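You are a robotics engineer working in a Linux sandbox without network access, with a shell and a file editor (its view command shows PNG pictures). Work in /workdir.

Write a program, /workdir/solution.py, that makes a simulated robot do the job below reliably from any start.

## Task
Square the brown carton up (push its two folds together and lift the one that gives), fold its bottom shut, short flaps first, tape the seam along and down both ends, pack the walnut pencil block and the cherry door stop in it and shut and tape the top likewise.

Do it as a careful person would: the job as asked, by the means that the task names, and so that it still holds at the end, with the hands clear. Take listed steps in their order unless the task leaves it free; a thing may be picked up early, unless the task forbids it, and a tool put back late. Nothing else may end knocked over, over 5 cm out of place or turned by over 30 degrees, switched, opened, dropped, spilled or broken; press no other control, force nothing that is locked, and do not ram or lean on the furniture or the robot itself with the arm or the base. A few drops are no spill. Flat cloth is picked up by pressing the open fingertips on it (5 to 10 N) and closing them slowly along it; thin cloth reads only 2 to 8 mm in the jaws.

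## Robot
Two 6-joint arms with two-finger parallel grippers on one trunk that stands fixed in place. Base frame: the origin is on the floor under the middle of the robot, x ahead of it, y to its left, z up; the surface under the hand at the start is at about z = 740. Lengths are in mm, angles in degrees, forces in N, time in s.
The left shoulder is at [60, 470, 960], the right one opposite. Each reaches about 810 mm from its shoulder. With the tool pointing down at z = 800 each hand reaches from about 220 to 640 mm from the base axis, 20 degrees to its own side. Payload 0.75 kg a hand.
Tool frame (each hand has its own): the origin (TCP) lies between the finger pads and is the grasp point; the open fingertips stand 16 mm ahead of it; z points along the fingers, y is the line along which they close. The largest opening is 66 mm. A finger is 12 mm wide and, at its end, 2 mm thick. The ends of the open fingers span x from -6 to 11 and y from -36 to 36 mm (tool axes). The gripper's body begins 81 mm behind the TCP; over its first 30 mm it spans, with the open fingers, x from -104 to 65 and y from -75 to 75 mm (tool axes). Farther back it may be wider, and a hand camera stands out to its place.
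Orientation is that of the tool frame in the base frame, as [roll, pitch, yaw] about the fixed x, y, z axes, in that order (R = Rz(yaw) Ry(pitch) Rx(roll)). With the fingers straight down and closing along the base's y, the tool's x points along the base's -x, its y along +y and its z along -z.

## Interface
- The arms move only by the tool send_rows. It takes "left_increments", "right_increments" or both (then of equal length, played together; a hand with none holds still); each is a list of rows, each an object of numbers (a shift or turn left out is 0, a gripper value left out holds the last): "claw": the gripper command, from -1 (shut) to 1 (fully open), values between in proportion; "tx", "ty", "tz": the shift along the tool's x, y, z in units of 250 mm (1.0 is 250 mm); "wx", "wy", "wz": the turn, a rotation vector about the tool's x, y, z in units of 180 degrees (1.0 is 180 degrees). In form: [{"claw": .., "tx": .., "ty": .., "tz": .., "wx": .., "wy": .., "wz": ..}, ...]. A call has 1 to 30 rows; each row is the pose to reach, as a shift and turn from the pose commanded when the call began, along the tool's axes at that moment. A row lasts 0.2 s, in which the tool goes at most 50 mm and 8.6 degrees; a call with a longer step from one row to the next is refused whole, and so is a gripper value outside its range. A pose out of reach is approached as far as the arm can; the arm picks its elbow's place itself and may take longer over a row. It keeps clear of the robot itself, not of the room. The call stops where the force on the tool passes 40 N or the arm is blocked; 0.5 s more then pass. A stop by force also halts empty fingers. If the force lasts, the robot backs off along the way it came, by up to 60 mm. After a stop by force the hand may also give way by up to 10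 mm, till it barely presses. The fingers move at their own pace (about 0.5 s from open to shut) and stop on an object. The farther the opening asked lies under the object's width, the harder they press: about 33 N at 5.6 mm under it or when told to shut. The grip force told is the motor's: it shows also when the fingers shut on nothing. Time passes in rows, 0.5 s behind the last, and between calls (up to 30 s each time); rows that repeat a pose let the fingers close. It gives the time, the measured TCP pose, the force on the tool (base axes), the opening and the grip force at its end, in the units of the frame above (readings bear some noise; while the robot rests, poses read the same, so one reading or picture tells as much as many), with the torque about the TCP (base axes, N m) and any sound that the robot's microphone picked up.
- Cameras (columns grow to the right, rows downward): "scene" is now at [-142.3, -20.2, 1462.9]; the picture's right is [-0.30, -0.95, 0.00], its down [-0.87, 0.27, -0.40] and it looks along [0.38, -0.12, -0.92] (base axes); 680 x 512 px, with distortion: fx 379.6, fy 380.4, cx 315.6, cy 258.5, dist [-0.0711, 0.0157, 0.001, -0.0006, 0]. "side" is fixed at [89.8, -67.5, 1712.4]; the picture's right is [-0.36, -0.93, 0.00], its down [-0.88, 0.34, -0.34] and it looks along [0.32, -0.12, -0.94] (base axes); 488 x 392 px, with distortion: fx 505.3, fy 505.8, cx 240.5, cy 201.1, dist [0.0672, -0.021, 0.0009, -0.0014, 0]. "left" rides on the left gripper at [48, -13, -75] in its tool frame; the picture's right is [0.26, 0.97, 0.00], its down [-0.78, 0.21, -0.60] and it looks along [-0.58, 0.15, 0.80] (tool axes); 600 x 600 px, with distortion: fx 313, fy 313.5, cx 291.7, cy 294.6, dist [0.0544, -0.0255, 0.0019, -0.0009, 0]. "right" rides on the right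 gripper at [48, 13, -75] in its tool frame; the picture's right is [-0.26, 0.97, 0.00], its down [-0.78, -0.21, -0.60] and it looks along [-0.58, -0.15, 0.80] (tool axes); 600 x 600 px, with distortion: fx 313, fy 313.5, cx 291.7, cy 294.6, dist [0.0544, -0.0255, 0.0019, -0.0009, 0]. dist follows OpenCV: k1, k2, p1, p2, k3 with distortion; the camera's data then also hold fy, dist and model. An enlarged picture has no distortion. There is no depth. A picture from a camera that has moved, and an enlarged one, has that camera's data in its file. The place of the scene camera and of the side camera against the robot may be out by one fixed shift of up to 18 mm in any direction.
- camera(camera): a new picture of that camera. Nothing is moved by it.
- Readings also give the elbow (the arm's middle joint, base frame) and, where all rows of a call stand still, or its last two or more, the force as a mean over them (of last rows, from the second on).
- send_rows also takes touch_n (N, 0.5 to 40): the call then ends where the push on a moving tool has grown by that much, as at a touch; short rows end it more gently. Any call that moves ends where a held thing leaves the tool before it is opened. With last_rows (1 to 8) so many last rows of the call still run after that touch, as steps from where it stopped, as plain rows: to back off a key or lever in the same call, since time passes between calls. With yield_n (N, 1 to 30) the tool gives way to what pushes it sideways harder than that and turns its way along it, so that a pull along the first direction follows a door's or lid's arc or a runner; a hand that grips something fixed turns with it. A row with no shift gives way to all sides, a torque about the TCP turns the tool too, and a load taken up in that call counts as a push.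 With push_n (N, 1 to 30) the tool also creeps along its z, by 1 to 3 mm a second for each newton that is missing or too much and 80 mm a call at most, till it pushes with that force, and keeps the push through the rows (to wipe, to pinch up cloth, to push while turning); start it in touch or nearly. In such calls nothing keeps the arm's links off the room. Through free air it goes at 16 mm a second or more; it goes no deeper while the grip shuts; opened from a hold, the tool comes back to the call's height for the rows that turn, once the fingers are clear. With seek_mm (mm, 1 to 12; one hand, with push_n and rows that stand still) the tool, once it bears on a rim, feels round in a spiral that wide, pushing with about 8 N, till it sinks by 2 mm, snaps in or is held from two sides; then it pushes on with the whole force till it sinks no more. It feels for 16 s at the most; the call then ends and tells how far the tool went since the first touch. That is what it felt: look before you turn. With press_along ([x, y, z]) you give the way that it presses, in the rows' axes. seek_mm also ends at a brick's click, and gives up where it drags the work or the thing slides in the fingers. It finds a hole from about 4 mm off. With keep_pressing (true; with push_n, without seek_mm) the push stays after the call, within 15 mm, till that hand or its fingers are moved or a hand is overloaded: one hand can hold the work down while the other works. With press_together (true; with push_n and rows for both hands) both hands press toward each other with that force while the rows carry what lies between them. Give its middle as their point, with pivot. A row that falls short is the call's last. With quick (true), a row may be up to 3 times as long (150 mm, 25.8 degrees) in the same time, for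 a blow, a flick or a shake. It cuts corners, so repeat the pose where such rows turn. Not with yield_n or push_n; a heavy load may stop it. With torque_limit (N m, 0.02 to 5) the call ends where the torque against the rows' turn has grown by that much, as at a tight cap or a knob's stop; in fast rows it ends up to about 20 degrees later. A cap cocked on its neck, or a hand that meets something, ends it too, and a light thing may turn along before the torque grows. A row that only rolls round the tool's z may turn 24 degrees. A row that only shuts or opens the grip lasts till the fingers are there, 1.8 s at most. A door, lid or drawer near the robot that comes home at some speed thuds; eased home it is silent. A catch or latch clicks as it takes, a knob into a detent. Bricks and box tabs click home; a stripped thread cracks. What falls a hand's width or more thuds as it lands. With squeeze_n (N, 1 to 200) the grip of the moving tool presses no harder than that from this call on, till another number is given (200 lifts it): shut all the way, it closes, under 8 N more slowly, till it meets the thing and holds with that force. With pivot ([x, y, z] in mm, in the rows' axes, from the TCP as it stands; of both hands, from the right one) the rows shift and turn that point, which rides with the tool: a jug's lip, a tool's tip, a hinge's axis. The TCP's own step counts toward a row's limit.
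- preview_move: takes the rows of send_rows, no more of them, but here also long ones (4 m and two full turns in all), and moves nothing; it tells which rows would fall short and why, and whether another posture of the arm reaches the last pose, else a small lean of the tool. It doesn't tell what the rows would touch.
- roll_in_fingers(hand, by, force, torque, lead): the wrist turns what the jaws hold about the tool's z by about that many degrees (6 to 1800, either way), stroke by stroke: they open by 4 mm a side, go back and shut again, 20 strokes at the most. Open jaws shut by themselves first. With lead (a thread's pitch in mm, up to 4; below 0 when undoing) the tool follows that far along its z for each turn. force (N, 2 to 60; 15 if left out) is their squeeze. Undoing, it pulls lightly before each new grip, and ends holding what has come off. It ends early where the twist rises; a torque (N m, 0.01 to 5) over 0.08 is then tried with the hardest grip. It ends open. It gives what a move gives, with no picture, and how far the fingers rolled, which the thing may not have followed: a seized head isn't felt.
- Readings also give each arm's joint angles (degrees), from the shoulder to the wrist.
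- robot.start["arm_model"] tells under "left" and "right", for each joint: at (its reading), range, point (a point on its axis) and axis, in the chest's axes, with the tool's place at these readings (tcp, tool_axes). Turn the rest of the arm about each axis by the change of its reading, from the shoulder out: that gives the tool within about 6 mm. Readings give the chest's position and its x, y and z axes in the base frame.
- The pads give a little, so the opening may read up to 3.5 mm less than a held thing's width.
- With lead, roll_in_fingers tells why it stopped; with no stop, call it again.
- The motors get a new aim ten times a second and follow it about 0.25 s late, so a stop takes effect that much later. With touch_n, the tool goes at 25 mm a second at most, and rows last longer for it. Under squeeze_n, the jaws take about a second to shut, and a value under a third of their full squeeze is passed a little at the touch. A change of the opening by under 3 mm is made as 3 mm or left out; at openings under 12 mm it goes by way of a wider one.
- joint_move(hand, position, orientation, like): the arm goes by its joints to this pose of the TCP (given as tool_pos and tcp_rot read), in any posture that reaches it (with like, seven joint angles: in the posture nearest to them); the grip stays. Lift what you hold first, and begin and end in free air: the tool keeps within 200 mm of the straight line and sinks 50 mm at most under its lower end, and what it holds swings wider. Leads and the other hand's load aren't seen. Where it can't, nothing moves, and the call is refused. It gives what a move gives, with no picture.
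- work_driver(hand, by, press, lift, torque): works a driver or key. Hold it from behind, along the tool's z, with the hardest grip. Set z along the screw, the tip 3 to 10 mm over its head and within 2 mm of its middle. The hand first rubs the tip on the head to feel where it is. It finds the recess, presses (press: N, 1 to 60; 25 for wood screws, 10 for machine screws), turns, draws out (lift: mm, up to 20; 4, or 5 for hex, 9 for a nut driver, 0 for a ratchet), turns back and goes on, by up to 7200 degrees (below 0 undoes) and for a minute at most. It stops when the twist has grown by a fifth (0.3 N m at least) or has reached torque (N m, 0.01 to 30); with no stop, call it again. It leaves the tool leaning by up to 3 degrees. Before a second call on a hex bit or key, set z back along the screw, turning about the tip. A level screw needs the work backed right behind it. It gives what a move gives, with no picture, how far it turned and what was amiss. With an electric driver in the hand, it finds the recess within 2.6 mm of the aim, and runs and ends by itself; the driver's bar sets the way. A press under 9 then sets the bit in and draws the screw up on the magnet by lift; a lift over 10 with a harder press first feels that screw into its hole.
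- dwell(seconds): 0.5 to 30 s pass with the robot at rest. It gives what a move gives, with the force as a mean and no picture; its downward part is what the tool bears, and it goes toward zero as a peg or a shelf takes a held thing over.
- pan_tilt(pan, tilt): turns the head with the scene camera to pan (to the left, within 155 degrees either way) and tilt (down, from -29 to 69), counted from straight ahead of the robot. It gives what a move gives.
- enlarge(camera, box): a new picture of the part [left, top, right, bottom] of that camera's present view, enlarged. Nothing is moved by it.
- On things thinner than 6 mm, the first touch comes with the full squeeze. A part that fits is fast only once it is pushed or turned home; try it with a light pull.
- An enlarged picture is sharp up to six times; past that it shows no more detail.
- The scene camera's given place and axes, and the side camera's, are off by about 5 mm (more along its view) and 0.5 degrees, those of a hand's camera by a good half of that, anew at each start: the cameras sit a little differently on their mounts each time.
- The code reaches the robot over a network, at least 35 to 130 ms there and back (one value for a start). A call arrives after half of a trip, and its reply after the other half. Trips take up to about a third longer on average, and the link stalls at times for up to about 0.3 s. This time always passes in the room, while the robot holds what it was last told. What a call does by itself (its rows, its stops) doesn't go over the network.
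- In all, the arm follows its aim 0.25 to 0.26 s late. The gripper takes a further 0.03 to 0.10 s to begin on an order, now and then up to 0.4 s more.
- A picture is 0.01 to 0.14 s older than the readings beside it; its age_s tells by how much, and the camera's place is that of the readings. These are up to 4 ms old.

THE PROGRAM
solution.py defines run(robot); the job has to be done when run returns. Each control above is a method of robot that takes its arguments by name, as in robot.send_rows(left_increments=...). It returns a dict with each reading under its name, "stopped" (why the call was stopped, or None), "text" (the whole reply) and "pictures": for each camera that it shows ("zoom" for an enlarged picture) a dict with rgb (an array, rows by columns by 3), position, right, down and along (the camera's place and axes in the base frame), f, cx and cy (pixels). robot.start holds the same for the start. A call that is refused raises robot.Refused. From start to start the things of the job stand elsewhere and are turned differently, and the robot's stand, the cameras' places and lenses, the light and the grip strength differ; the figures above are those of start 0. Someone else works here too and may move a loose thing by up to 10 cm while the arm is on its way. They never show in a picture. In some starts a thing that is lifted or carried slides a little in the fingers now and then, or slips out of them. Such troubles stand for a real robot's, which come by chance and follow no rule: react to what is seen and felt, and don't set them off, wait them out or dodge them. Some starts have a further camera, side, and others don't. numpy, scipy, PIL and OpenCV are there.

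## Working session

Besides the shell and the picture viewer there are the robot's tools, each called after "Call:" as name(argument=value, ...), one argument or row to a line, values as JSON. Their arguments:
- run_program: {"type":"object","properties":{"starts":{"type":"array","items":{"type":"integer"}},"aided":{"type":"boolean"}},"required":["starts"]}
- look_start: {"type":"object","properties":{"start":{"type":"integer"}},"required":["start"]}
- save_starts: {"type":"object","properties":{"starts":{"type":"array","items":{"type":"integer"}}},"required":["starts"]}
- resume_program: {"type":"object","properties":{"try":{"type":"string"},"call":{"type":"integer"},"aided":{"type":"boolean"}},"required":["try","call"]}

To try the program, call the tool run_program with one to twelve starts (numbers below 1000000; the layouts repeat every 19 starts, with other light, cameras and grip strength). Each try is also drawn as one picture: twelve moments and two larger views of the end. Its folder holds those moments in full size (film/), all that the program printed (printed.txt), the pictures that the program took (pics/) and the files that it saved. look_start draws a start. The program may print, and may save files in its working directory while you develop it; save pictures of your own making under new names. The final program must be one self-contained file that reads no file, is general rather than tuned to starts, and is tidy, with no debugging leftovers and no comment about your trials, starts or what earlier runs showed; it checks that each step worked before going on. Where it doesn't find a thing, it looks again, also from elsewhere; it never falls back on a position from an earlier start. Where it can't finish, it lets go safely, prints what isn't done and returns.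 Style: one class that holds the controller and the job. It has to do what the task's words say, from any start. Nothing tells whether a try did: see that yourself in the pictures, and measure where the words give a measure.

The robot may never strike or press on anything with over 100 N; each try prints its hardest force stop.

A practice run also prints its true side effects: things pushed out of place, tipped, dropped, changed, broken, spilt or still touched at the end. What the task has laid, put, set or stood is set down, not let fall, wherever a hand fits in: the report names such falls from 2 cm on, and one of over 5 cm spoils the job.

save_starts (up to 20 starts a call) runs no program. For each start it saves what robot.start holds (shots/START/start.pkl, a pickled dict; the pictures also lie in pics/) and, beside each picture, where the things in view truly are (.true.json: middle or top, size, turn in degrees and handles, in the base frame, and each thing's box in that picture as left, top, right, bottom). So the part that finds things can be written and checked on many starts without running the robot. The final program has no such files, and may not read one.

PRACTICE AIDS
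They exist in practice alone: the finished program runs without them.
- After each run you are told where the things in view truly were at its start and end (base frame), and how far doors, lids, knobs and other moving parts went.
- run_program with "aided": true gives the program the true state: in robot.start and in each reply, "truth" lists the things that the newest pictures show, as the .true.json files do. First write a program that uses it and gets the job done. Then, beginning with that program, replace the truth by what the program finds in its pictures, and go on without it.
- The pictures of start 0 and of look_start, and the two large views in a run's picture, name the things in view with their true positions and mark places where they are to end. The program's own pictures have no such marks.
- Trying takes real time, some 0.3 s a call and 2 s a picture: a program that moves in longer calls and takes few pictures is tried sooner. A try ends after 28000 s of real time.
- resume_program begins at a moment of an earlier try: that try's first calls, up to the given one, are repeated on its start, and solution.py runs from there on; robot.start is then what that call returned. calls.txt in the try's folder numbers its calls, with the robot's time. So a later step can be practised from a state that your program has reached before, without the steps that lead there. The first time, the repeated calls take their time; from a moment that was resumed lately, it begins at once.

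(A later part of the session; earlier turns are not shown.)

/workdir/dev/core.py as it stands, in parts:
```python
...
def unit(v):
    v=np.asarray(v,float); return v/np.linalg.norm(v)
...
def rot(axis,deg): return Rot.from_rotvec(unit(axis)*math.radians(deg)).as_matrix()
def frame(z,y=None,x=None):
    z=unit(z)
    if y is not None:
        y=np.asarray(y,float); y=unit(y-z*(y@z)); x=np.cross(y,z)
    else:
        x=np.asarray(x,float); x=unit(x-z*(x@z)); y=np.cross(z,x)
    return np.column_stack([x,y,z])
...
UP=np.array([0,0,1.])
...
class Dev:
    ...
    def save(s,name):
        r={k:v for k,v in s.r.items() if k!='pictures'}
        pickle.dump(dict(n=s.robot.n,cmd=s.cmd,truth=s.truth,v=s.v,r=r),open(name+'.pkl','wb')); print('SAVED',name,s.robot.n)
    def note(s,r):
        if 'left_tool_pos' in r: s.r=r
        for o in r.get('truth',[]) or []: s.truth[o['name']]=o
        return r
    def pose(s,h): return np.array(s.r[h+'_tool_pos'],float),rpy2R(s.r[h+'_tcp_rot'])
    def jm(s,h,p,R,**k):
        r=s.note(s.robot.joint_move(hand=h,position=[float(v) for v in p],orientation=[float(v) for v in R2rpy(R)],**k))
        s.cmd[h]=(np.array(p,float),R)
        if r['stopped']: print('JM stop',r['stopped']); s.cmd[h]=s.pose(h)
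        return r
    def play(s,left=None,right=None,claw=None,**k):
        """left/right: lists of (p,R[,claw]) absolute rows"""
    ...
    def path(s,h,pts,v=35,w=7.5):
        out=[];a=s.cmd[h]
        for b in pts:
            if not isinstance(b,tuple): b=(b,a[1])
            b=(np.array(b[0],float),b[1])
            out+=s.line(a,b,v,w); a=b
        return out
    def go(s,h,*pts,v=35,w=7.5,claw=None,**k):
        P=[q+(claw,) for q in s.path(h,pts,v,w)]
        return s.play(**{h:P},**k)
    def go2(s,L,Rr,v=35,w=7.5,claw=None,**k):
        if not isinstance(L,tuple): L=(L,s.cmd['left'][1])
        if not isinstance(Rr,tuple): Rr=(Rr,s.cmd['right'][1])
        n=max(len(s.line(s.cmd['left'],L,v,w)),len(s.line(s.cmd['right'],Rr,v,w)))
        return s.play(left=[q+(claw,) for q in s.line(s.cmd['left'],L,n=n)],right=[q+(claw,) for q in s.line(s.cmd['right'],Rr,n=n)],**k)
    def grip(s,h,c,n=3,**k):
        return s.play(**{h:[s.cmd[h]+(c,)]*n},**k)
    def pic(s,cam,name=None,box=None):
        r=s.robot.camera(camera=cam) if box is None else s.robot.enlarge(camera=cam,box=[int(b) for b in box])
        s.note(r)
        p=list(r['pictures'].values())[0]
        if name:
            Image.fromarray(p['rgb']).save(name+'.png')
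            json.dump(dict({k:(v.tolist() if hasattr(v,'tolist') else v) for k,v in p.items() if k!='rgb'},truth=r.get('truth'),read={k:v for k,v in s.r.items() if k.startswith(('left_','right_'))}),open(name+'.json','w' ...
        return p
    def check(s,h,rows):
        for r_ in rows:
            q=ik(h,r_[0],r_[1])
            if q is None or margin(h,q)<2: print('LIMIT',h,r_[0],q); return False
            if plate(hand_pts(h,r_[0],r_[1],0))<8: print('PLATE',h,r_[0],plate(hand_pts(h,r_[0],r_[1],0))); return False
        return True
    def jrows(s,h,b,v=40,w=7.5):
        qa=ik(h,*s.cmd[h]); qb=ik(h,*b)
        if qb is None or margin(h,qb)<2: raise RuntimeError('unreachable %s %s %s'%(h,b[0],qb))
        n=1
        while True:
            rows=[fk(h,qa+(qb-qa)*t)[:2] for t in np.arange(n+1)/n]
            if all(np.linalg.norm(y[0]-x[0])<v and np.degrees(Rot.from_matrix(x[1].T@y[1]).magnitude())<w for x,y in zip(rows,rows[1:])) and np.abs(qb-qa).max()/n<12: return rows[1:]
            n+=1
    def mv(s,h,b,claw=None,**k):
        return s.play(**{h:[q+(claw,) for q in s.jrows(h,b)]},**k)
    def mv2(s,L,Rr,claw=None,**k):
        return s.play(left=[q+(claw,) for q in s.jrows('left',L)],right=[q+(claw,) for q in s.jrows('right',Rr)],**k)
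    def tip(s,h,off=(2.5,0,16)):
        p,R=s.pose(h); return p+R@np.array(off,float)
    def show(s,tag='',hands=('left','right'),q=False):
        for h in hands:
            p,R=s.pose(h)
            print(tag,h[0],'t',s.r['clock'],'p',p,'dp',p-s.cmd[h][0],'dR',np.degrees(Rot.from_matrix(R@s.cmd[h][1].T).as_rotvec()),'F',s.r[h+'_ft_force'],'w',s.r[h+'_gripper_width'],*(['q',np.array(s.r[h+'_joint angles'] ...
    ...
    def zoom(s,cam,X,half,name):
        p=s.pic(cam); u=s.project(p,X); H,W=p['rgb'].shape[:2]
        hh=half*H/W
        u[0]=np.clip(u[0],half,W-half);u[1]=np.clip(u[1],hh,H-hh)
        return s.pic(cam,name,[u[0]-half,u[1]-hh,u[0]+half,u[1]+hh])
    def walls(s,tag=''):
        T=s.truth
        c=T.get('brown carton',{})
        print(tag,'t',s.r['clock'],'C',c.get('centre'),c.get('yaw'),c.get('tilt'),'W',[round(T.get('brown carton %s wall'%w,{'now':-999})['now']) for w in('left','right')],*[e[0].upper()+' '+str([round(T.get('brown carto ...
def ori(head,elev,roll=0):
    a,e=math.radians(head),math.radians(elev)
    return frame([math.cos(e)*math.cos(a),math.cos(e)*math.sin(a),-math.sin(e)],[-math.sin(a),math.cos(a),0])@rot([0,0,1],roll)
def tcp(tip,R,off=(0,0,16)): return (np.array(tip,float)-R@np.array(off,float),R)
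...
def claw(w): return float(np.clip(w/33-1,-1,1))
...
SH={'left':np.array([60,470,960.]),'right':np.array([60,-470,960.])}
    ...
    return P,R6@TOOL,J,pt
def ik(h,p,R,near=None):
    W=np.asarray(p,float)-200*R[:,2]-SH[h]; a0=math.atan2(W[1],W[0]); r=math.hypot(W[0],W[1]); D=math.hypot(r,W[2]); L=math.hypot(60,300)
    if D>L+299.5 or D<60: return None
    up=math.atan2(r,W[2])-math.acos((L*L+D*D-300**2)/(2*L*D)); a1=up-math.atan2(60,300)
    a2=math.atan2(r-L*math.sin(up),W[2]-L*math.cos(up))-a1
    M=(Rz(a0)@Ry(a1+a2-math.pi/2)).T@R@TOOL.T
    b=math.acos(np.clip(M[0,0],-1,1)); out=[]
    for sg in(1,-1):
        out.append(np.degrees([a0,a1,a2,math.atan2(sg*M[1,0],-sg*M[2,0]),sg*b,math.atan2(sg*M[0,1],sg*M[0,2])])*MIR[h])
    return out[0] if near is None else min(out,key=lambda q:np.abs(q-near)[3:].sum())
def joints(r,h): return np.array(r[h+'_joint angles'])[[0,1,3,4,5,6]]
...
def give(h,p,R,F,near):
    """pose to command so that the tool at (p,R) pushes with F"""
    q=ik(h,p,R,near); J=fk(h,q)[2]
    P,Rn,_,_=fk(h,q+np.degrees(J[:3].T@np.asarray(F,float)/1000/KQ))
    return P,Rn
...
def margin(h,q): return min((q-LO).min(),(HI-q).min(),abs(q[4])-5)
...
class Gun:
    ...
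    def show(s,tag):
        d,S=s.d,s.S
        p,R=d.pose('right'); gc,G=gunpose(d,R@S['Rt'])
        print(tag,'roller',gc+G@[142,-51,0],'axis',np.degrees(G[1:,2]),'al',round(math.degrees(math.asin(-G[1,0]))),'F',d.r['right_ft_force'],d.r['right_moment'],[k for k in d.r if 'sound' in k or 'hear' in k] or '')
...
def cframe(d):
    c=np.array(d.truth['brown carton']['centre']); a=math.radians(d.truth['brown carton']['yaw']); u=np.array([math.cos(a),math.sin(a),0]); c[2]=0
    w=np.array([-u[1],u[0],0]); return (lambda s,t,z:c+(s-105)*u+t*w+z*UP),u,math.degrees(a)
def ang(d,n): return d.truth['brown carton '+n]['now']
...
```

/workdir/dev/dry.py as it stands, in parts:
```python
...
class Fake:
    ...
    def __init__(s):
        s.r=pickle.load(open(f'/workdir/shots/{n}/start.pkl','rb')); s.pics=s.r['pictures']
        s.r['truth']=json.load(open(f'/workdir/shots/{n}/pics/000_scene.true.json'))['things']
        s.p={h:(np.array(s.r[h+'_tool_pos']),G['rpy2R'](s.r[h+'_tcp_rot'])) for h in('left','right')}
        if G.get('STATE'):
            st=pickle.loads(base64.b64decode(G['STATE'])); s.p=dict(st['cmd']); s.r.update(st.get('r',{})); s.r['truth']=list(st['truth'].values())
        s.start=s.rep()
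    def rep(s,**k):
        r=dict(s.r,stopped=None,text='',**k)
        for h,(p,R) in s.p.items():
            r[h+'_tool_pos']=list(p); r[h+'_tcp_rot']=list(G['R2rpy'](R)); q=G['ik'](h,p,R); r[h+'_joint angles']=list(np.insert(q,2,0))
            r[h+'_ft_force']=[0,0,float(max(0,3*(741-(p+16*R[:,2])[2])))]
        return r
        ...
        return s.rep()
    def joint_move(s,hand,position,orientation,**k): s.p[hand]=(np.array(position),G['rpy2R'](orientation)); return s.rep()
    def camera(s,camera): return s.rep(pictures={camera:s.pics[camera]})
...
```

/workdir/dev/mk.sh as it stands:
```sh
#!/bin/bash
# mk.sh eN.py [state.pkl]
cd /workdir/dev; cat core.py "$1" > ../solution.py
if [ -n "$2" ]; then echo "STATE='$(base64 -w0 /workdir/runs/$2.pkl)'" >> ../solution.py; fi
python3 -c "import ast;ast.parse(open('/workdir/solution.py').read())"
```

```bash
cd /workdir/dev; python3 - <<'E'
s=open('core.py').read()
s=s.replace("a2=math.atan2(r-L*math.sin(up),W[2]-L*math.cos(up))-a1","a2=(math.atan2(r-L*math.sin(up),W[2]-L*math.cos(up))-a1+1)%(2*math.pi)-1")
open('core.py','w').write(s)
E
cat > e14.py <<'E'
def run(robot):
    d=Dev(robot); d.pic('scene'); L0,R0,u=d.v['L0'],d.v['R0'],d.v['u']; RR=R0[1]
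    def Cp(th,r=150):
        a=math.radians(th); return R0[0]+(r*math.cos(a)-150)*u+(r*math.sin(a)-5)*UP
    d.go('right',*[Cp(t)+[0,0,6] for t in (55,45,35,25,15)],v=8); d.go('right',d.cmd['right'][0]+25*u,d.cmd['right'][0]+25*u+70*UP); d.walls('rel')
    P,u,hd=cframe(d); th0=ang(d,'left wall')
    R=ori(hd+180-28,45,-90); W=50; up=(2.5,W/2*np.sign(R[2,1]),16)
    def V(th,dz,back=0):
        a=math.radians(th); s=210+150*math.cos(a)-31-(min(35,35/math.tan(a)) if th<=90 else 35/math.tan(a))+back
        return tcp(P(s,8,749+147*math.sin(a)+dz),R,up)
    d.mv('right',V(th0,60,50),claw=claw(W)); d.go('right',V(th0,12,50),V(th0,12,10),v=10); d.show('',q=True); d.walls()
    d.go('right',*[V(t,12) for t in (35,45,55)],v=8); d.walls(55); d.zoom('scene',P(200,0,820),110,'a')
    RL=ori(hd+10,48,-90); oL=(2.5,0,16)
    d.go('left',tcp(L0[0]+L0[1]@oL+[0,0,1],RL,oL))
    for t in (70,80,90):
        d.go('right',V(t,12),v=8); d.walls(t)
    d.show()
    for dz in (6,2,-2,-6,-10,-14):
        d.go('right',V(90,dz),v=8); print(dz,d.r['right_ft_force'],ang(d,'left wall'))
        if d.r['right_ft_force'][2]>7: break
    d.zoom('scene',P(200,0,820),110,'b'); d.save('v90')
    d.go('left',d.cmd['left'][0]-u*12+UP*8,d.cmd['left'][0]-u*80+UP*110,d.cmd['left'][0]-u*200+UP*160); d.walls('free')
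    for t in (100,110,120,130,140):
        d.go('right',V(t,dz+min(6,(t-90)*.3)),v=8); d.walls(t)
        if ang(d,'left wall')<80: return
    d.show('',['right']); d.save('v140'); d.zoom('scene',P(100,0,820),110,'c')
    for t,e in ((125,8),(110,10),(95,14),(80,25)):
        d.go('right',V(t,dz+e,e),v=8); d.walls(t)
    d.go('right',d.cmd['right'][0]+u*40+UP*40); d.walls('rel'); d.note(d.robot.dwell(seconds=20)); d.pic('scene','d'); d.walls(); d.save('e')
E
./mk.sh e14.py 025_start15/s66; python3 dry.py
```

```text
dry ok
```

Call:
resume_program(
  try="025_start15",
  call=35,
  aided=true,
)

```text
start 15: the program crashed; ended at 94 s after 31 calls; force stops 0; side effects: none; picture: runs/028_start15/film.png
truly, at the start (base frame, mm): brown carton middle [445.0, -130.0, 742.0], turned -90.0 degrees; walnut pencil block middle [553.0, 168.0, 759.0], turned -99.0 degrees; brown carton inside top [400.0, -130.0, 818.0], turned -90.0 degrees; cherry door stop middle [381.0, 168.0, 757.0], turned 78.0 degrees; brown carton left bottom flap middle [360.0, -100.0, 748.0], turned to 0.0 degrees (shut 90.0, open 0.0); brown carton front bottom flap middle [356.0, -130.0, 742.0], turned to 0.0 degrees (shut 90.0, open 0.0); brown carton left wall middle [445.0, -100.0, 748.0], turned to 2.0 degrees (shut 90.0, open 0.0); brown carton back bottom flap middle [356.0, -280.0, 751.0], turned to 0.0 degrees (shut 90.0, open 0.0); brown carton back wall middle [445.0, -280.0, 751.0], turned to 178.0 degrees (shut 90.0, open 0.0); brown carton right bottom flap middle [360.0, -310.0, 744.0], turned to -0.0 degrees (shut 90.0, open 0.0); brown carton left top flap middle [530.0, -100.0, 748.0], turned to 0.0 degrees (shut 90.0, open 0.0); brown carton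 front top flap middle [534.0, -130.0, 742.0], turned to 0.0 degrees (shut 90.0, open 0.0); brown carton right wall middle [445.0, -310.0, 744.0], turned to 2.0 degrees (shut 90.0, open 0.0); brown carton back top flap middle [534.0, -280.0, 751.0], turned to 0.0 degrees (shut 90.0, open 0.0); red tape gun middle [465.0, -480.0, 769.0], turned 0.0 degrees; carton leaflet middle [745.0, -130.0, 873.0], turned -90.0 degrees
truly, at the end (base frame, mm): brown carton middle [430.0, -63.0, 742.0], turned -98.0 degrees; walnut pencil block middle [553.0, 168.0, 759.0], turned -99.0 degrees; brown carton inside top [386.0, -57.0, 818.0], turned -98.0 degrees; cherry door stop middle [385.0, 168.0, 757.0], turned 80.0 degrees; brown carton right wall middle [413.0, -180.0, 818.0], turned to 81.2 degrees (shut 90.0, open 0.0); brown carton right bottom flap middle [329.0, -168.0, 817.0], turned to -0.0 degrees (shut 90.0, open 0.0); brown carton right top flap middle [497.0, -192.0, 817.0], turned to -0.0 degrees (shut 90.0, open 0.0); brown carton back wall middle [427.0, -85.0, 894.0], turned to 98.8 degrees (shut 90.0, open 0.0); brown carton back bottom flap middle [339.0, -73.0, 894.0], turned to 0.0 degrees (shut 90.0, open 0.0); brown carton back top flap middle [515.0, -98.0, 894.0], turned to 0.0 degrees (shut 90.0, open 0.0); brown carton left bottom flap middle [360.0, 44.0, 818.0], turned to 0.0 degrees (shut 90.0, open 0.0); brown carton left wall middle [444.0, 31.0, 818.0], turned to 81.2 degrees (shut 90.0, open 0.0); brown carton front bottom flap middle [342.0, -50.0, 742.0], turned to 0.0 degrees (shut 90.0, open 0.0); brown carton front top flap middle [518.0, -76.0, 742.0], turned to 1.1 degrees (shut 90.0, open 0.0); brown carton left top flap middle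 [528.0, 19.0, 818.0], turned to 0.0 degrees (shut 90.0, open 0.0); red tape gun middle [465.0, -480.0, 769.0], turned 0.0 degrees
truly, parts that move: brown carton left bottom flap turns from 90 (shut) to 0 (open) degrees: 0 at the start, 0 to 0 on the way, 0 at the end; brown carton front bottom flap turns from 90 (shut) to 0 (open) degrees: 0 at the start, 0 to 0 on the way, 0 at the end; brown carton left wall turns from 90 (shut) to 0 (open) degrees: 2 at the start, 2 to 135 on the way, 81.2 at the end; brown carton back bottom flap turns from 90 (shut) to 0 (open) degrees: 0 at the start, 0 to 0 on the way, 0 at the end; brown carton back wall turns from 90 (shut) to 0 (open) degrees: 178 at the start, 45 to 178 on the way, 98.8 at the end; brown carton right bottom flap turns from 90 (shut) to 0 (open) degrees: -0 at the start, -0 to -0 on the way, -0 at the end; brown carton left top flap turns from 90 (shut) to 0 (open) degrees: 0 at the start, 0 to 0 on the way, 0 at the end; brown carton front top flap turns from 90 (shut) to 0 (open) degrees: 0 at the start, 0 to 1.3 on the way, 1.1 at the end
] -91.0 1 W [51, 51] B [0, 0, 0, 0] T [0, -999, 1, 0]
70 t 69.7 C [428.0, -89.0, 757.0] -93.0 4 W [61, 61] B [0, 0, 0, 0] T [0, 0, 1, 0]
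80 t 71.4 C [427.0, -86.0, 757.0] -95.0 7 W [71, 71] B [0, 0, 0, 0] T [0, 0, 1, 0]
STOP stopped in row 3 (right hand): the held thing left the tool; the commanded pose is now the
90 t 73.0 C [422.0, -86.0, 754.0] -99.0 5 W [92, 92] B [0, 0, 0, 0] T [0, 0, 1, 0]
 l t 73.0 p [434.5  34.5 767.1] dp [22.   8.6 15.6] dR [-1.3 -0.   3.3] F [-0.7, 1.9, -0.6] w 0.0
 r t 73.0 p [ 409.5 -195.3  902.7] dp [0. 0. 0.] dR [0. 0. 0.] F [-0.5, -1.3, -0.1] w 51.1
6 [-1.7, -3.1, 1.7] 92.4
2 [-0.8, -1.8, 1.7] 94.5
-2 [-0.9, -2.8, 4.5] 94.9
-6 [-1.9, -0.2, 10.2] 96.1
SAVED v90 54
free t 80.4 C [426.0, -82.0, 742.0] -98.0 0 W [91, 91] B [0, 0, 0, 0] T [0, 0, 1, 0]
100 t 82.2 C [427.0, -75.0, 742.0] -98.0 0 W [96, 96] B [0, 0, 0, 0] T [0, 0, 1, 0]
110 t 83.4 C [427.0, -75.0, 742.0] -98.0 0 W [103, 103] B [0, 0, 0, 0] T [0, 0, 1, 0]
120 t 84.6 C [427.0, -73.0, 742.0] -98.0 0 W [113, 113] B [0, 0, 0, 0] T [0, 0, 1, 0]
130 t 85.8 C [424.0, -78.0, 742.0] -99.0 0 W [126, 126] B [0, 0, 0, 0] T [0, 0, 1, 0]
140 t 87.1 C [423.0, -79.0, 742.0] -99.0 0 W [135, 135] B [0, 0, 0, 0] T [0, 0, 1, 0]
 r t 87.1 p [ 408.8 -117.3  844.3] dp [1.7 0.2 7.2] dR [ 0.7 -0.4 -0.1] F [-2.7, -3.1, 6.2] w 49.8
SAVED v140 60
125 t 89.3 C [428.0, -69.0, 742.0] -99.0 0 W [122, 122] B [0, 0, 0, 0] T [0, 0, 1, 0]
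110 t 90.7 C [430.0, -63.0, 742.0] -98.0 0 W [108, 108] B [0, 0, 0, 0] T [0, 0, 1, 0]
95 t 92.3 C [430.0, -63.0, 742.0] -98.0 0 W [93, 93] B [0, 0, 0, 0] T [0, 0, 1, 0]
80 t 94.1 C [430.0, -63.0, 742.0] -98.0 0 W [81, 81] B [0, 0, 0, 0] T [0, 0, 1, 0]
LIMIT right [ 412.6 -275.5  946.4] [ 13.1  -1.2 126.5  59.8  39.4 175.9]
Traceback (most recent call last):
  File "solution.py", line 271, in run
    d.go('right',d.cmd['right'][0]+u*40+UP*40); d.walls('rel'); d.note(d.robot.dwell(seconds=20)); d.pic('scene','d'); d.walls(); d.save('e')
    ~~~~^^^^^^^^^^^^^^^^^^^^^^^^^^^^^^^^^^^^^^
  File "solution.py", line 103, in go
    return s.play(**{h:P},**k)
           ~~~~~~^^^^^^^^^^^^^
  File "solution.py", line 63, in play
    if not s.check(h,paths[h]): raise RuntimeError('limit')
                                ^^^^^^^^^^^^^^^^^^^^^^^^^^^
RuntimeError: limit
```

```bash
cd /workdir/dev; cat >> core.py <<'E'
def box(d):
    """true frame of the tube: middle of the walls, columns = along (left->right), axis (bottom->top), front->back"""
    T=d.truth; l,r,b=[T['brown carton %s wall'%k] for k in('left','right','back')]
    u=unit(np.array(r['centre'])-l['centre']); w=-unit(l['axis']); w=unit(w-u*(w@u))
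    return (np.array(l['centre'])+r['centre'])/2,np.column_stack([u,w,np.cross(u,w)])
def look(d,X=None):
    for c in('scene','side'): d.pic(c)
def turn(d,O,u,F,zend,xend,t0=0,gam=38,W=66,sgn=1):
    u=unit([u[0],u[1],0]); w=np.cross(UP,u); g=math.radians(gam); m=(sgn*w-UP)/math.sqrt(2)
    def hand(h,O,phi,gap,F=0):
        s=1 if h=='left' else -1; z=s*u*math.cos(g)+m*math.sin(g); R=frame(z,x=m); Q=rot(u,-sgn*phi)
        p,R=tcp(O-s*u*(108.5+gap),Q@R,(11,0,16) if False else (-6,0,16))
        return give(h,p,R,s*u*F,None) if F else (p,R)
    O=np.array(O,float); E=np.array([xend,O[1],zend])
    d.mv2(hand('left',O+[0,0,90],0,45),hand('right',O+[0,0,90],0,45),claw=claw(W))
    d.go2(hand('left',O,0,22),hand('right',O,0,22),v=20)
    e={h:d.pose(h)[0]-d.cmd[h][0] for h in SH}; print('err',e)
    def both(O,phi,gap,F=0): return [(p-e[h]*[1,0,1],R) for h in SH for p,R in [hand(h,O,phi,gap,F)]]
    d.go2(*both(O,0,0),v=5); d.go2(*both(O,0,0,F),v=5); d.show('clamp')
    top=np.array([(O[0]+xend)/2,O[1],905.])
    way=[(O+(top-O)*f,phi) for f,phi in((.25,0),(.5,6),(.75,18),(1,35),(1,55))]+[(top+(E-top)*f,phi) for f,phi in((.2,70),(.45,82),(.6,90))]
    for i,(X,phi) in enumerate(way):
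        d.go2(*both(X,phi,0,F),v=12,w=4)
        if i in(0,4,7): look(d); print(phi,*box(d)[0:1],box(d)[1][:,1]*100,ang(d,'left wall'),d.r['left_ft_force'],d.r['right_ft_force'])
    d.go2(*both(E,90,0,F),v=5); look(d); print('down',box(d)[0],box(d)[1][:,1]*100); d.show()
    d.go2(*both(E,90,0,2),v=3); d.go2(*both(E,90,25),v=5); d.go2(*both(E+[0,0,60],90,70),v=20)
    look(d); print('free',box(d)[0],box(d)[1][:,1]*100); d.walls()
E
cat > e15.py <<'E'
def run(robot):
    d=Dev(robot); d.pic('scene'); p,R=d.cmd['right']; P,u,hd=cframe(d)
    d.go('right',p-u*8-UP*12,v=5); d.walls('over')
    d.go('right',p+u*25+UP*28,p+u*60+UP*52,p+u*110+UP*70,v=8); d.go('right',p+u*140+UP*100); d.walls('rel')
    d.mv('right',tcp([400,-330,980],ori(60,50))); d.note(d.robot.dwell(seconds=20)); look(d); d.walls('later'); d.save('sq')
    O,B=box(d); print(O,B*100)
    turn(d,O,B[:,0],11,866,410); d.pic('scene','e'); d.save('stand')
E
./mk.sh e15.py 028_start15/v140; python3 dry.py
```

```text
over t 87.1 C [423.0, -79.0, 742.0] -99.0 0 W [135, 135] B [0, 0, 0, 0] T [0, 0, 1, 0]
LIMIT right [ 385.2 -255.8  937.1] [ 18.3  -3.6 131.6  63.4  34.5 175.3]

    d.go('right',p+u*25+UP*28,p+u*60+UP*52,p+u*110+UP*70,v=8); d.go('right',p+u*140+UP*100); d.walls('rel')
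                                                               ~~~~^^^^^^^^^^^^^^^^^^^^^^^^
  File "/workdir/solution.py", line 103, in go
    return s.play(**{h:P},**k)
           ~~~~~~^^^^^^^^^^^^^
  File "/workdir/solution.py", line 63, in play
    if not s.check(h,paths[h]): raise RuntimeError('limit')
                                ^^^^^^^^^^^^^^^^^^^^^^^^^^^
RuntimeError: limit
```

```bash
cd /workdir/dev; python3 - <<'E'
s=open('e15.py').read()
s=s.replace("d.go('right',p+u*140+UP*100)","d.go('right',(p+u*135+UP*100,R@rot([0,0,1],20)))")
open('e15.py','w').write(s)
E
./mk.sh e15.py 028_start15/v140; python3 dry.py
```

```text
over t 87.1 C [423.0, -79.0, 742.0] -99.0 0 W [135, 135] B [0, 0, 0, 0] T [0, 0, 1, 0]
LIMIT right [ 388.6 -234.4  917.1] [ 22.2   0.9 131.   69.8  30.2 177.4]

    d.go('right',p+u*25+UP*28,p+u*60+UP*52,p+u*110+UP*70,v=8); d.go('right',(p+u*135+UP*100,R@rot([0,0,1],20))); d.walls('rel')
                                                               ~~~~^^^^^^^^^^^^^^^^^^^^^^^^^^^^^^^^^^^^^^^^^^^^
  File "/workdir/solution.py", line 103, in go
    return s.play(**{h:P},**k)
           ~~~~~~^^^^^^^^^^^^^
  File "/workdir/solution.py", line 63, in play
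    if not s.check(h,paths[h]): raise RuntimeError('limit')
                                ^^^^^^^^^^^^^^^^^^^^^^^^^^^
RuntimeError: limit
```

```bash
cd /workdir/dev; cat > /tmp/s1.py <<'E'
import sys; sys.path.insert(0,'/workdir/dev')
from core import *
st=pickle.load(open('/workdir/runs/028_start15/v140.pkl','rb')); p,R=st['cmd']['right']; print(ik('right',p,R),st['r']['right_joint angles'],-R[:,0])
for y in(-160,-200,-240): print(ik('right',[400,y,900],R))
E
python3 /tmp/s1.py; python3 - <<'E'
s=open('/workdir/dev/e15.py').read()
s=s.replace("p+u*60+UP*52,p+u*110+UP*70,v=8)","p+u*60+UP*52,(p+u*110+UP*70,rot(UP,-10)@R),v=8)").replace("R@rot([0,0,1],20)","rot(UP,-20)@R")
open('/workdir/dev/e15.py','w').write(s)
E
./mk.sh e15.py 028_start15/v140; python3 dry.py
```

```text
[ 38.3  23.4 117.5  99.1  18.1 151.7] [38.2, 22.7, 0.0, 117.4, 99.1, 18.2, 151.8] [-0.9  0.4  0. ]
[ 33.3  10.2 122.5  73.3  22.1 175.2]
[ 27.2   7.2 126.9  74.9  26.  168.8]
[ 20.3   4.8 130.3  74.4  30.5 164. ]
over t 87.1 C [423.0, -79.0, 742.0] -99.0 0 W [135, 135] B [0, 0, 0, 0] T [0, 0, 1, 0]
LIMIT right [ 387.9 -238.5  922.1] [  28.    -3.4  135.1   70.6   15.6 -175.2]

    d.go('right',p+u*25+UP*28,p+u*60+UP*52,(p+u*110+UP*70,rot(UP,-10)@R),v=8); d.go('right',(p+u*135+UP*100,rot(UP,-20)@R)); d.walls('rel')
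                                                                               ~~~~^^^^^^^^^^^^^^^^^^^^^^^^^^^^^^^^^^^^^^^^
  File "/workdir/solution.py", line 103, in go
    return s.play(**{h:P},**k)
           ~~~~~~^^^^^^^^^^^^^
  File "/workdir/solution.py", line 63, in play
    if not s.check(h,paths[h]): raise RuntimeError('limit')
                                ^^^^^^^^^^^^^^^^^^^^^^^^^^^
RuntimeError: limit
```

```bash
cd /workdir/dev; sed -i 's/rot(UP,-10)@R/rot(UP,15)@R/; s/rot(UP,-20)@R/rot(UP,25)@R/; s/p+u\*60+UP\*52,/(p+u*60+UP*52,rot(UP,8)@R),/' e15.py; ./mk.sh e15.py 028_start15/v140; python3 dry.py
```

```text
]]
err {'left': array([ 0., -0.,  0.]), 'right': array([ 0., -0.,  0.])}
clamp l t 87.1 p [428.1  75.5 804.8] dp [ 0. -0.  0.] dR [-0.  0. -0.] F [0, 0, 0.0] w 0.0
clamp r t 87.1 p [ 400.1 -130.9  807.1] dp [ 0. -0.  0.] dR [ 0. -0. -0.] F [0, 0, 0.0] w 49.8
0 [431.5 -26.  796.5] [ 98.8 -15.5   0. ] 135.0 [0, 0, 0.0] [0, 0, 0.0]
LIMIT left [423.3  76.1 859.4] [ 34.7  30.6 111.1 111.7  39.2 174.6]

    d.go2(*both(X,phi,0,F),v=12,w=4)
    ~~~~~^^^^^^^^^^^^^^^^^^^^^^^^^^^
  File "/workdir/solution.py", line 108, in go2
    return s.play(left=[q+(claw,) for q in s.line(s.cmd['left'],L,n=n)],right=[q+(claw,) for q in s.line(s.cmd['right'],Rr,n=n)],**k)
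           ~~~~~~^^^^^^^^^^^^^^^^^^^^^^^^^^^^^^^^^^^^^^^^^^^^^^^^^^^^^^^^^^^^^^^^^^^^^^^^^^^^^^^^^^^^^^^^^^^^^^^^^^^^^^^^^^^^^^^^^^^^
  File "/workdir/solution.py", line 63, in play
    if not s.check(h,paths[h]): raise RuntimeError('limit')
                                ^^^^^^^^^^^^^^^^^^^^^^^^^^^
RuntimeError: limit
```

```bash
cd /workdir/dev; python3 - <<'E'
s=open('core.py').read()
s=s.replace("def ik(h,p,R,near=None):","def ik(h,p,R,near=None,br=1):").replace("return out[0] if near is None else","return out[br<0] if near is None else")
s+='''
def rate(h,poses,br):
    Q=[ik(h,p,R,br=br) for p,R in poses]
    if any(q is None for q in Q): return -99
    Q=np.array(Q); U=np.degrees(np.unwrap(np.radians(Q),axis=0))
    return min(margin(h,q) for q in U)
'''
open('core.py','w').write(s)
E
cat > /tmp/s1.py <<'E'
import sys; sys.path.insert(0,'/workdir/dev')
from core import *
u=np.array([0,-1.,0]); w=np.cross(UP,u)
for gam in(30,38,45):
  for m0 in (45,35,25):
    out=[]
    for xc,yc in((400,-165),(400,-100),(400,-45),(450,-130)):
      for h in SH:
        s=1 if h=='left' else -1; g=math.radians(gam); a=math.radians(90-m0); m=w*math.sin(a)-UP*math.cos(a)
        R=frame(s*u*math.cos(g)+m*math.sin(g),x=m)
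        P=[tcp(np.array([xc,yc,z])-s*u*108,rot(u,-phi)@R) for z,phi in((815,0),(850,5),(880,18),(905,35),(905,45),(905,55),(900,70),(885,82),(866,90),(810,90))]
        out.append('%4d/%4d'%(rate(h,P,1),rate(h,P,-1)))
    print(gam,m0,*out)
E
python3 /tmp/s1.py
```

```text
30 45 -119/   9  -91/  18 -111/  16  -94/  22 -105/  20  -98/  24 -123/   5  -99/  17
30 35 -111/  13  -82/  23 -102/  19  -85/  28  -96/  23  -89/  27 -114/   9  -90/  22
30 25 -102/  16  -72/  28  -92/  22  -76/  30  -87/  26  -79/  30 -104/  13  -80/  27
38 45 -130/   6  -96/  16 -120/  14 -101/  21 -113/  19 -105/  24 -133/   1 -104/  14
38 35 -122/   9  -88/  23 -112/  16  -93/  27 -106/  22  -97/  28 -124/   7  -96/  21
38 25 -124/   8  -79/  29 -104/  14  -84/  32  -97/  19  -88/  29 -115/  12  -87/  28
45 45 -141/   2 -100/  15 -127/   7 -106/  18 -120/  12 -110/  21 -145/  -8 -109/  11
45 35 -142/  -1  -93/  22 -132/   5  -99/  26 -113/  11 -103/  21 -139/   3 -101/  19
45 25 -142/   4  -86/  28 -132/   6  -91/  26 -129/  10  -96/  19 -139/   7  -93/  28
```

```bash
cd /workdir/dev; python3 - <<'E'
s=open('core.py').read()
s=s.replace("""            q=ik(h,r_[0],r_[1])
""","""            q=ik(h,r_[0],r_[1],br=s.br(h))
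""")
s=s.replace("    def check(s,h,rows):","""    def br(s,h): return 1 if joints(s.r,h)[4]>0 else -1
    def flip(s,h,b,br):
        q=ik(h,*b,br=br)
        if q is None or margin(h,q)<2: raise RuntimeError('unreachable %s %s %s'%(h,b[0],q))
        s.jm(h,*b,like=[float(v) for v in np.insert(q,2,0)])
        if s.br(h)!=br: raise RuntimeError('branch')
    def check(s,h,rows):""")
s=s.replace("qa=ik(h,*s.cmd[h]); qb=ik(h,*b)","qa=ik(h,*s.cmd[h],br=s.br(h)); qb=ik(h,*b,br=s.br(h))")
s=s.replace("""    def mv(s,h,b,claw=None,**k):
""","""    def mv(s,h,b,claw=None,br=None,**k):
        if br and br!=s.br(h):
            s.flip(h,b,br)
            return s.grip(h,claw) if claw is not None else None
""")
s=s.replace("""    def mv2(s,L,Rr,claw=None,**k):
""","""    def mv2(s,L,Rr,claw=None,br=None,**k):
        for h,b in(('left',L),('right',Rr)):
            if br and br!=s.br(h): s.flip(h,b,br)
""")
s=s.replace("45),claw=claw(W))","45),claw=claw(W),br=-1)").replace("gam=38","gam=34")
s=s.replace("return give(h,p,R,s*u*F,None) if F else (p,R)","return give(h,p,R,s*u*F,ik(h,p,R,br=-1)) if F else (p,R)")
open('core.py','w').write(s)
s=open('dry.py').read()
s=s.replace("q=G['ik'](h,p,R);","q=G['ik'](h,p,R,br=s.b[h]);").replace("        s.start=s.rep()","        s.b={h:1 if s.r[h+'_joint angles'][5]>0 else -1 for h in s.p}\n        s.start=s.rep()")
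s=s.replace("**k): s.p[hand]=","like=None,**k):\n        if like: s.b[hand]=1 if like[5]>0 else -1\n        s.p[hand]=")
open('dry.py','w').write(s)
E
./mk.sh e15.py 028_start15/v140; python3 dry.py
```

```text
dry ok
```

Call:
resume_program(
  try="028_start15",
  call=60,
  aided=true,
)

```text
start 15: the program ran to its end; ended at 155 s after 38 calls; force stops 0; side effects: none; picture: runs/029_start15/film.png
truly, at the start (base frame, mm): brown carton middle [445.0, -130.0, 742.0], turned -90.0 degrees; walnut pencil block middle [553.0, 168.0, 759.0], turned -99.0 degrees; brown carton inside top [400.0, -130.0, 818.0], turned -90.0 degrees; cherry door stop middle [381.0, 168.0, 757.0], turned 78.0 degrees; brown carton left bottom flap middle [360.0, -100.0, 748.0], turned to 0.0 degrees (shut 90.0, open 0.0); brown carton front bottom flap middle [356.0, -130.0, 742.0], turned to 0.0 degrees (shut 90.0, open 0.0); brown carton left wall middle [445.0, -100.0, 748.0], turned to 2.0 degrees (shut 90.0, open 0.0); brown carton back bottom flap middle [356.0, -280.0, 751.0], turned to 0.0 degrees (shut 90.0, open 0.0); brown carton back wall middle [445.0, -280.0, 751.0], turned to 178.0 degrees (shut 90.0, open 0.0); brown carton right bottom flap middle [360.0, -310.0, 744.0], turned to -0.0 degrees (shut 90.0, open 0.0); brown carton left top flap middle [530.0, -100.0, 748.0], turned to 0.0 degrees (shut 90.0, open 0.0); brown carton front top flap middle [534.0, -130.0, 742.0], turned to 0.0 degrees (shut 90.0, open 0.0); brown carton right wall middle [445.0, -310.0, 744.0], turned to 2.0 degrees (shut 90.0, open 0.0); brown carton back top flap middle [534.0, -280.0, 751.0], turned to 0.0 degrees (shut 90.0, open 0.0); red tape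 gun middle [465.0, -480.0, 769.0], turned 0.0 degrees; carton leaflet middle [745.0, -130.0, 873.0], turned -90.0 degrees
truly, at the end (base frame, mm): brown carton middle [423.0, -66.0, 742.0], turned -103.0 degrees; walnut pencil block middle [553.0, 168.0, 759.0], turned -99.0 degrees; cherry door stop middle [385.0, 168.0, 757.0], turned 80.0 degrees; brown carton right wall middle [397.0, -177.0, 818.0], turned to 84.0 degrees (shut 90.0, open 0.0); brown carton left wall middle [446.0, 31.0, 818.0], turned to 84.0 degrees (shut 90.0, open 0.0); brown carton right bottom flap middle [314.0, -158.0, 818.0], turned to -0.0 degrees (shut 90.0, open 0.0); brown carton right top flap middle [480.0, -197.0, 818.0], turned to -0.0 degrees (shut 90.0, open 0.0); brown carton left top flap middle [528.0, 11.0, 818.0], turned to 0.0 degrees (shut 90.0, open 0.0); brown carton left bottom flap middle [363.0, 50.0, 818.0], turned to 0.0 degrees (shut 90.0, open 0.0); brown carton back wall middle [419.0, -81.0, 895.0], turned to 96.0 degrees (shut 90.0, open 0.0); brown carton back bottom flap middle [333.0, -61.0, 895.0], turned to 0.1 degrees (shut 90.0, open 0.0); brown carton back top flap middle [506.0, -101.0, 895.0], turned to 0.1 degrees (shut 90.0, open 0.0); brown carton front bottom flap middle [337.0, -46.0, 742.0], turned to 0.0 degrees (shut 90.0, open 0.0); brown carton front top flap middle [510.0, -86.0, 742.0], turned to 1.0 degrees (shut 90.0, open 0.0); red tape gun middle [465.0, -480.0, 769.0], turned 0.0 degrees; blue buffing cloth middle [651.0, 405.0, 758.0], its own corners [[542.0, 376.0, 741.0], [650.0, 402.0, 741.0], [771.0, 472.0, 741.0], [674.0, 341.0, 741.0]], 26% lying open
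truly, parts that move: brown carton left bottom flap turns from 90 (shut) to 0 (open) degrees: 0 at the start, 0 to 0 on the way, 0 at the end; brown carton front bottom flap turns from 90 (shut) to 0 (open) degrees: 0 at the start, 0 to 0 on the way, 0 at the end; brown carton left wall turns from 90 (shut) to 0 (open) degrees: 2 at the start, 2 to 135 on the way, 84 at the end; brown carton back bottom flap turns from 90 (shut) to 0 (open) degrees: 0 at the start, 0 to 0.1 on the way, 0.1 at the end; brown carton back wall turns from 90 (shut) to 0 (open) degrees: 178 at the start, 45 to 178 on the way, 96 at the end; brown carton right bottom flap turns from 90 (shut) to 0 (open) degrees: -0 at the start, -0 to -0 on the way, -0 at the end; brown carton left top flap turns from 90 (shut) to 0 (open) degrees: 0 at the start, 0 to 0 on the way, 0 at the end; brown carton front top flap turns from 90 (shut) to 0 (open) degrees: 0 at the start, 0 to 1.3 on the way, 1 at the end
over t 88.4 C [432.0, -70.0, 742.0] -101.0 0 W [135, 135] B [0, 0, 0, 0] T [0, 0, 1, 0]
rel t 94.1 C [435.0, -57.0, 742.0] -101.0 0 W [84, 84] B [0, 0, 0, 0] T [0, 0, 1, 0]
later t 122.7 C [435.0, -57.0, 742.0] -101.0 0 W [84, 84] B [0, 0, 0, 0] T [0, 0, 1, 0]
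SAVED sq 69
[434. -65. 818.] [[-19.6  98.1   0. ]
 [-98.1 -19.6   0. ]
 [  0.    0.  100. ]]
err {'left': array([-3.7,  2.9, -8. ]), 'right': array([-2.5, -3.6, -2.2])}
clamp l t 135.4 p [450.3  55.  821.2] dp [ 13.9  20.1 -12.1] dR [1.  1.2 3. ] F [-0.9, 6.8, 1.0] w 65.8
clamp r t 135.4 p [ 404.5 -183.4  821.5] dp [  2.4 -12.5  -7.4] dR [-0.9  1.7 -1.9] F [-3.0, -6.7, 1.4] w 66.0
0 [435.  -55.5 818.5] [ 97.  -24.4  -0. ] 94.7 [3.6, 4.0, -4.4] [1.5, -3.0, -2.9]
55 [414.5 -75.5 856. ] [ 98.9 -14.5  -0.2] 120.9 [-4.5, 4.0, 0.2] [-3.1, -2.3, 4.5]
90 [406.  -71.5 860.5] [99.8 -6.1 -0.1] 121.4 [-4.3, 5.3, 1.7] [-2.5, -3.1, 0.9]
down [406.  -69.5 860. ] [99.8 -6.1 -0.1]
 l t 148.5 p [424.5  40.3 876.4] dp [ 3.4  6.2 -5.8] dR [0.9 0.3 0.1] F [1.3, 0.8, 1.2] w 65.8
 r t 148.5 p [ 389.5 -179.9  873.2] dp [ 1.5 -4.8 -3. ] dR [-0.2  0.3 -0.3] F [0.6, -3.0, 1.4] w 66.0
free [421.5 -73.  818. ] [ 97.3 -22.9  -0. ]
 t 154.5 C [423.0, -66.0, 742.0] -103.0 0 W [84, 84] B [0, 0, 0, 0] T [0, 0, 1, 0]
SAVED stand 98
```

```bash
cd /workdir/runs/029_start15; ls pics film | tr '\n' ' '; python3 - <<'E'
from PIL import Image
import glob
fs=sorted(glob.glob('pics/*scene.png')); print(fs)
ims=[Image.open(f).crop((200,120,520,380)).resize((480,390)) for f in fs[-7:-1]]
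M=Image.new('RGB',(1440,780))
for i,m in enumerate(ims): M.paste(m,(i%3*480,i//3*390))
M.save('/tmp/m.png')
E
```

```text
film: 00_44s.png 01_58s.png 02_66s.png 03_78s.png 04_87s.png 05_101s.png 06_123s.png 07_130s.png 08_143s.png 09_149s.png 10_155s.png 11_155s.png  pics: 077_scene.json 077_scene.png 087_scene.json 087_scene.png 088_side.json 088_side.png 097_scene.json 097_scene.png 098_side.json 098_side.png 103_scene.json 103_scene.png 104_side.json 104_side.png 108_scene.json 108_scene.png 109_side.json 109_side.png 111_scene.json 111_scene.png 112_side.json 112_side.png 116_scene.json 116_scene.png 117_side.json 117_side.png 118_scene.json 118_scene.png ['pics/077_scene.png', 'pics/087_scene.png', 'pics/097_scene.png', 'pics/103_scene.png', 'pics/108_scene.png', 'pics/111_scene.png', 'pics/116_scene.png', 'pics/118_scene.png']
```

View /tmp/m.png

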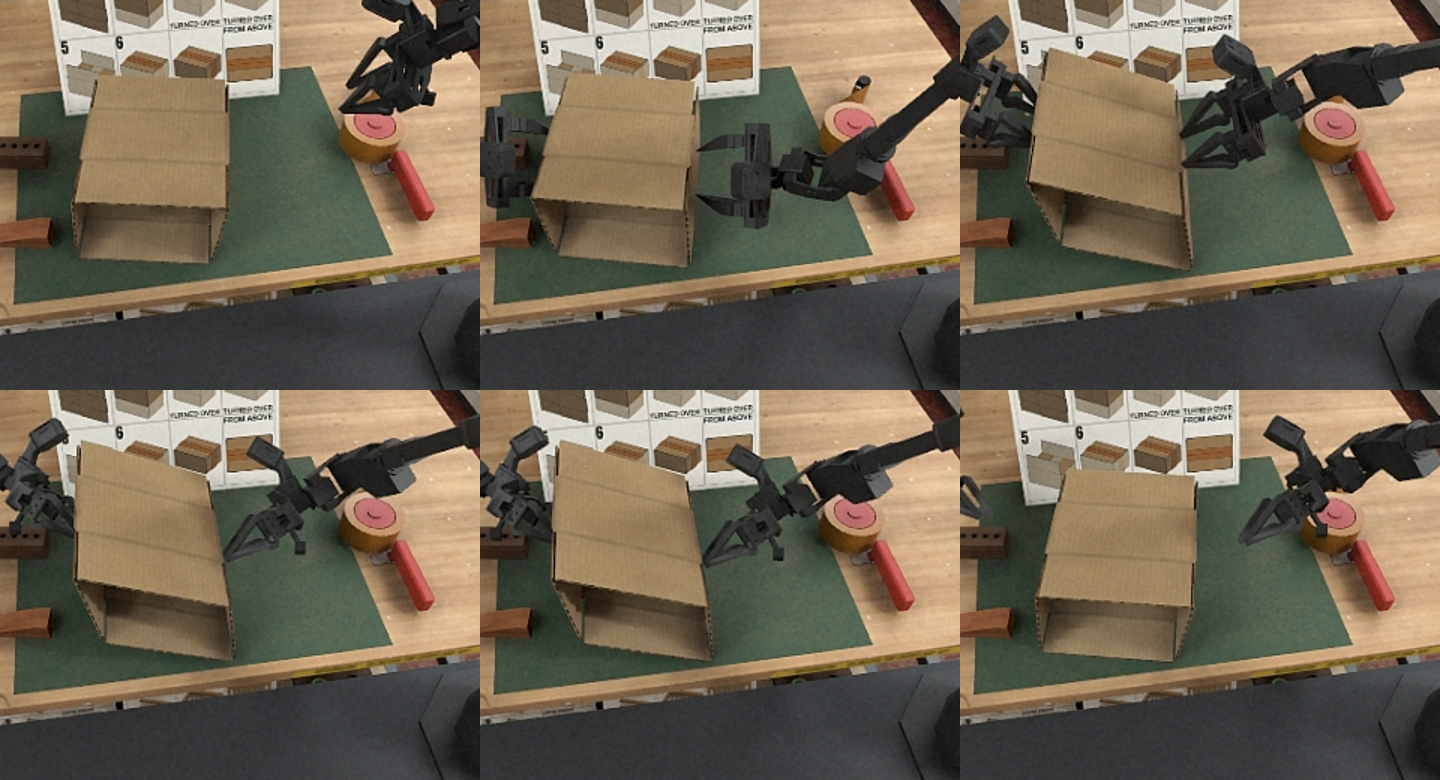

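```bash
cd /workdir/dev; cat >> core.py <<'E'
def standup(d,end,goal,zfin):
    """pinch the upper flap at the near mouth, hang the tube, stand it at goal"""
    look(d); O,B=box(d); u=unit([B[0,0],B[1,0],0]); w=np.cross(UP,u)
    zt=740+155; edge=O-w*(126 if end=='bottom' else 126); edge[2]=zt
    def R(b,u=u,g=22):
        w=np.cross(UP,u); b,g=math.radians(b),math.radians(g)
        return frame((w*math.cos(b)-UP*math.sin(b))*math.cos(g)-u*math.sin(g),-(w*math.sin(b)+UP*math.cos(b)))
    d.mv('right',tcp(edge-w*30+UP*50,R(22)),claw=1,br=1)
    d.go('right',tcp(edge-w*22+UP*6,R(22)),v=15); e=d.pose('right')[0]-d.cmd['right'][0]
    d.go('right',tcp(edge+w*34-UP*4-e,R(22)),v=10); d.show('in',['right'])
    p0=d.cmd['right'][0]
    d.play(right=[(p0+UP*10*f,R(22),1-2*f) for f in np.linspace(0.15,1,7)]+[(p0+UP*10,R(22),-1)]*2); d.show('shut',['right']); look(d); d.walls()
    if d.r['right_gripper_width']<1: raise RuntimeError('miss')
    g=np.array([goal[0],goal[1],0.]); U=np.array([0,-1.,0]); tip=d.cmd['right'][0]+16*R(22)[:,2]
    d.go('right',tcp([g[0]-60,(tip[1]+g[1])/2,985],R(50,unit(u+U))),tcp(g+[40,0,1005],R(75,U)),tcp(g+[77,0,995],R(90,U)),v=15,w=4); look(d); print('hang',box(d)[0],box(d)[1][:,1]*100); d.walls()
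    dz=box(d)[0][2]-zfin
    d.go('right',d.cmd['right'][0]-UP*(dz+2),v=6); look(d); print('down',box(d)[0],box(d)[1][:,1]*100); d.show('',['right'])
    d.grip('right',0.3); d.go('right',d.cmd['right'][0]+UP*70,v=15); look(d); print('free',box(d)[0],box(d)[1]*100); d.walls()
def shortflaps(d,end,zh,tops):
    look(d); O,B=box(d); u=unit([B[0,0],B[1,0],0]); u=u if u[1]<0 else -u; hd=math.degrees(math.atan2(u[1],u[0]))
    def at(h,phi,r=50,gap=0):
        n=-u if h=='left' else u; a=math.radians(phi); D=-math.sin(a)*n+math.cos(a)*UP; N=math.cos(a)*n+math.sin(a)*UP
        R=ori(hd+(0 if h=='left' else 180),float(np.interp(phi,[90,140],[45,62])))
        off=min([(-6,0,16),(11,0,16)],key=lambda o:(R@o)@N)
        return tcp(np.array([O[0],O[1],zh])+105*n+r*D+(3.4+gap)*N,R,off)
    d.mv2(at('left',0,90,70),at('right',0,90,70),claw=-1,br=1); d.go2(at('left',0,50,20),at('right',0,50,20),v=15)
    e={h:d.pose(h)[0]-d.cmd[h][0] for h in SH}; print(e)
    def sweep(ph,gap=0):
        d.play(**{h:[(p-e[h],R) for f in ph for p,R in[at(h,f,np.interp(f,[90,140],[50,42]),gap)]] for h in SH})
    d.go2(*[(p-e[h],R) for h in SH for p,R in[at(h,0)]],v=6); last=0
    for top in tops:
        sweep(np.arange(last,top+1,5)); look(d); d.walls('bent %d'%top); d.show()
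        last=top-70; sweep(np.arange(top,last-1,-5)); look(d); d.walls('rest')
    d.go2(d.cmd['left'][0]-u*50+UP*70,d.cmd['right'][0]+u*50+UP*70)
E
cat > e16.py <<'E'
def run(robot):
    d=Dev(robot)
    d.mv('left',tcp([330,200,1000],ori(-70,45)))
    standup(d,'bottom',(410,-130),866); d.save('stand'); d.pic('scene','a')
    d.mv('right',tcp([400,-330,1050],ori(90,45)))
    shortflaps(d,'bottom',912.5,(90,120,135,150)); d.pic('scene','b'); d.save('short')
E
./mk.sh e16.py 029_start15/sq; python3 dry.py
```

```text
[0, 0, 0.0] w 50.2
 t 122.7 C [435.0, -57.0, 742.0] -101.0 0 W [84, 84] B [0, 0, 0, 0] T [0, 0, 1, 0]
hang [434. -65. 818.] [ 98.1 -19.6   0. ]
 t 122.7 C [435.0, -57.0, 742.0] -101.0 0 W [84, 84] B [0, 0, 0, 0] T [0, 0, 1, 0]
down [434. -65. 818.] [ 98.1 -19.6   0. ]
 r t 122.7 p [ 487.  -136.  1055.8] dp [ 0. -0. -0.] dR [ 0. -0.  0.] F [0, 0, 0.0] w 50.2
LIMIT right [ 487.  -136.  1125.8] None

    d.grip('right',0.3); d.go('right',d.cmd['right'][0]+UP*70,v=15); look(d); print('free',box(d)[0],box(d)[1]*100); d.walls()
                         ~~~~^^^^^^^^^^^^^^^^^^^^^^^^^^^^^^^^^^^^^^
  File "/workdir/solution.py", line 103, in go
    return s.play(**{h:P},**k)
           ~~~~~~^^^^^^^^^^^^^
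  File "/workdir/solution.py", line 63, in play
    if not s.check(h,paths[h]): raise RuntimeError('limit')
                                ^^^^^^^^^^^^^^^^^^^^^^^^^^^
RuntimeError: limit
```

```bash
cd /workdir/dev; sed -i "s/dz=box(d)\[0\]\[2\]-zfin/dz=np.clip(box(d)[0][2]-zfin,0,40)/; s/d.go('right',d.cmd\['right'\]\[0\]+UP\*70,v=15); look(d); print('free'/d.go('right',d.cmd['right'][0]+[0,-45,55],v=15); look(d); print('free'/" core.py; ./mk.sh e16.py 029_start15/sq; python3 dry.py
```

```text
dry ok
```

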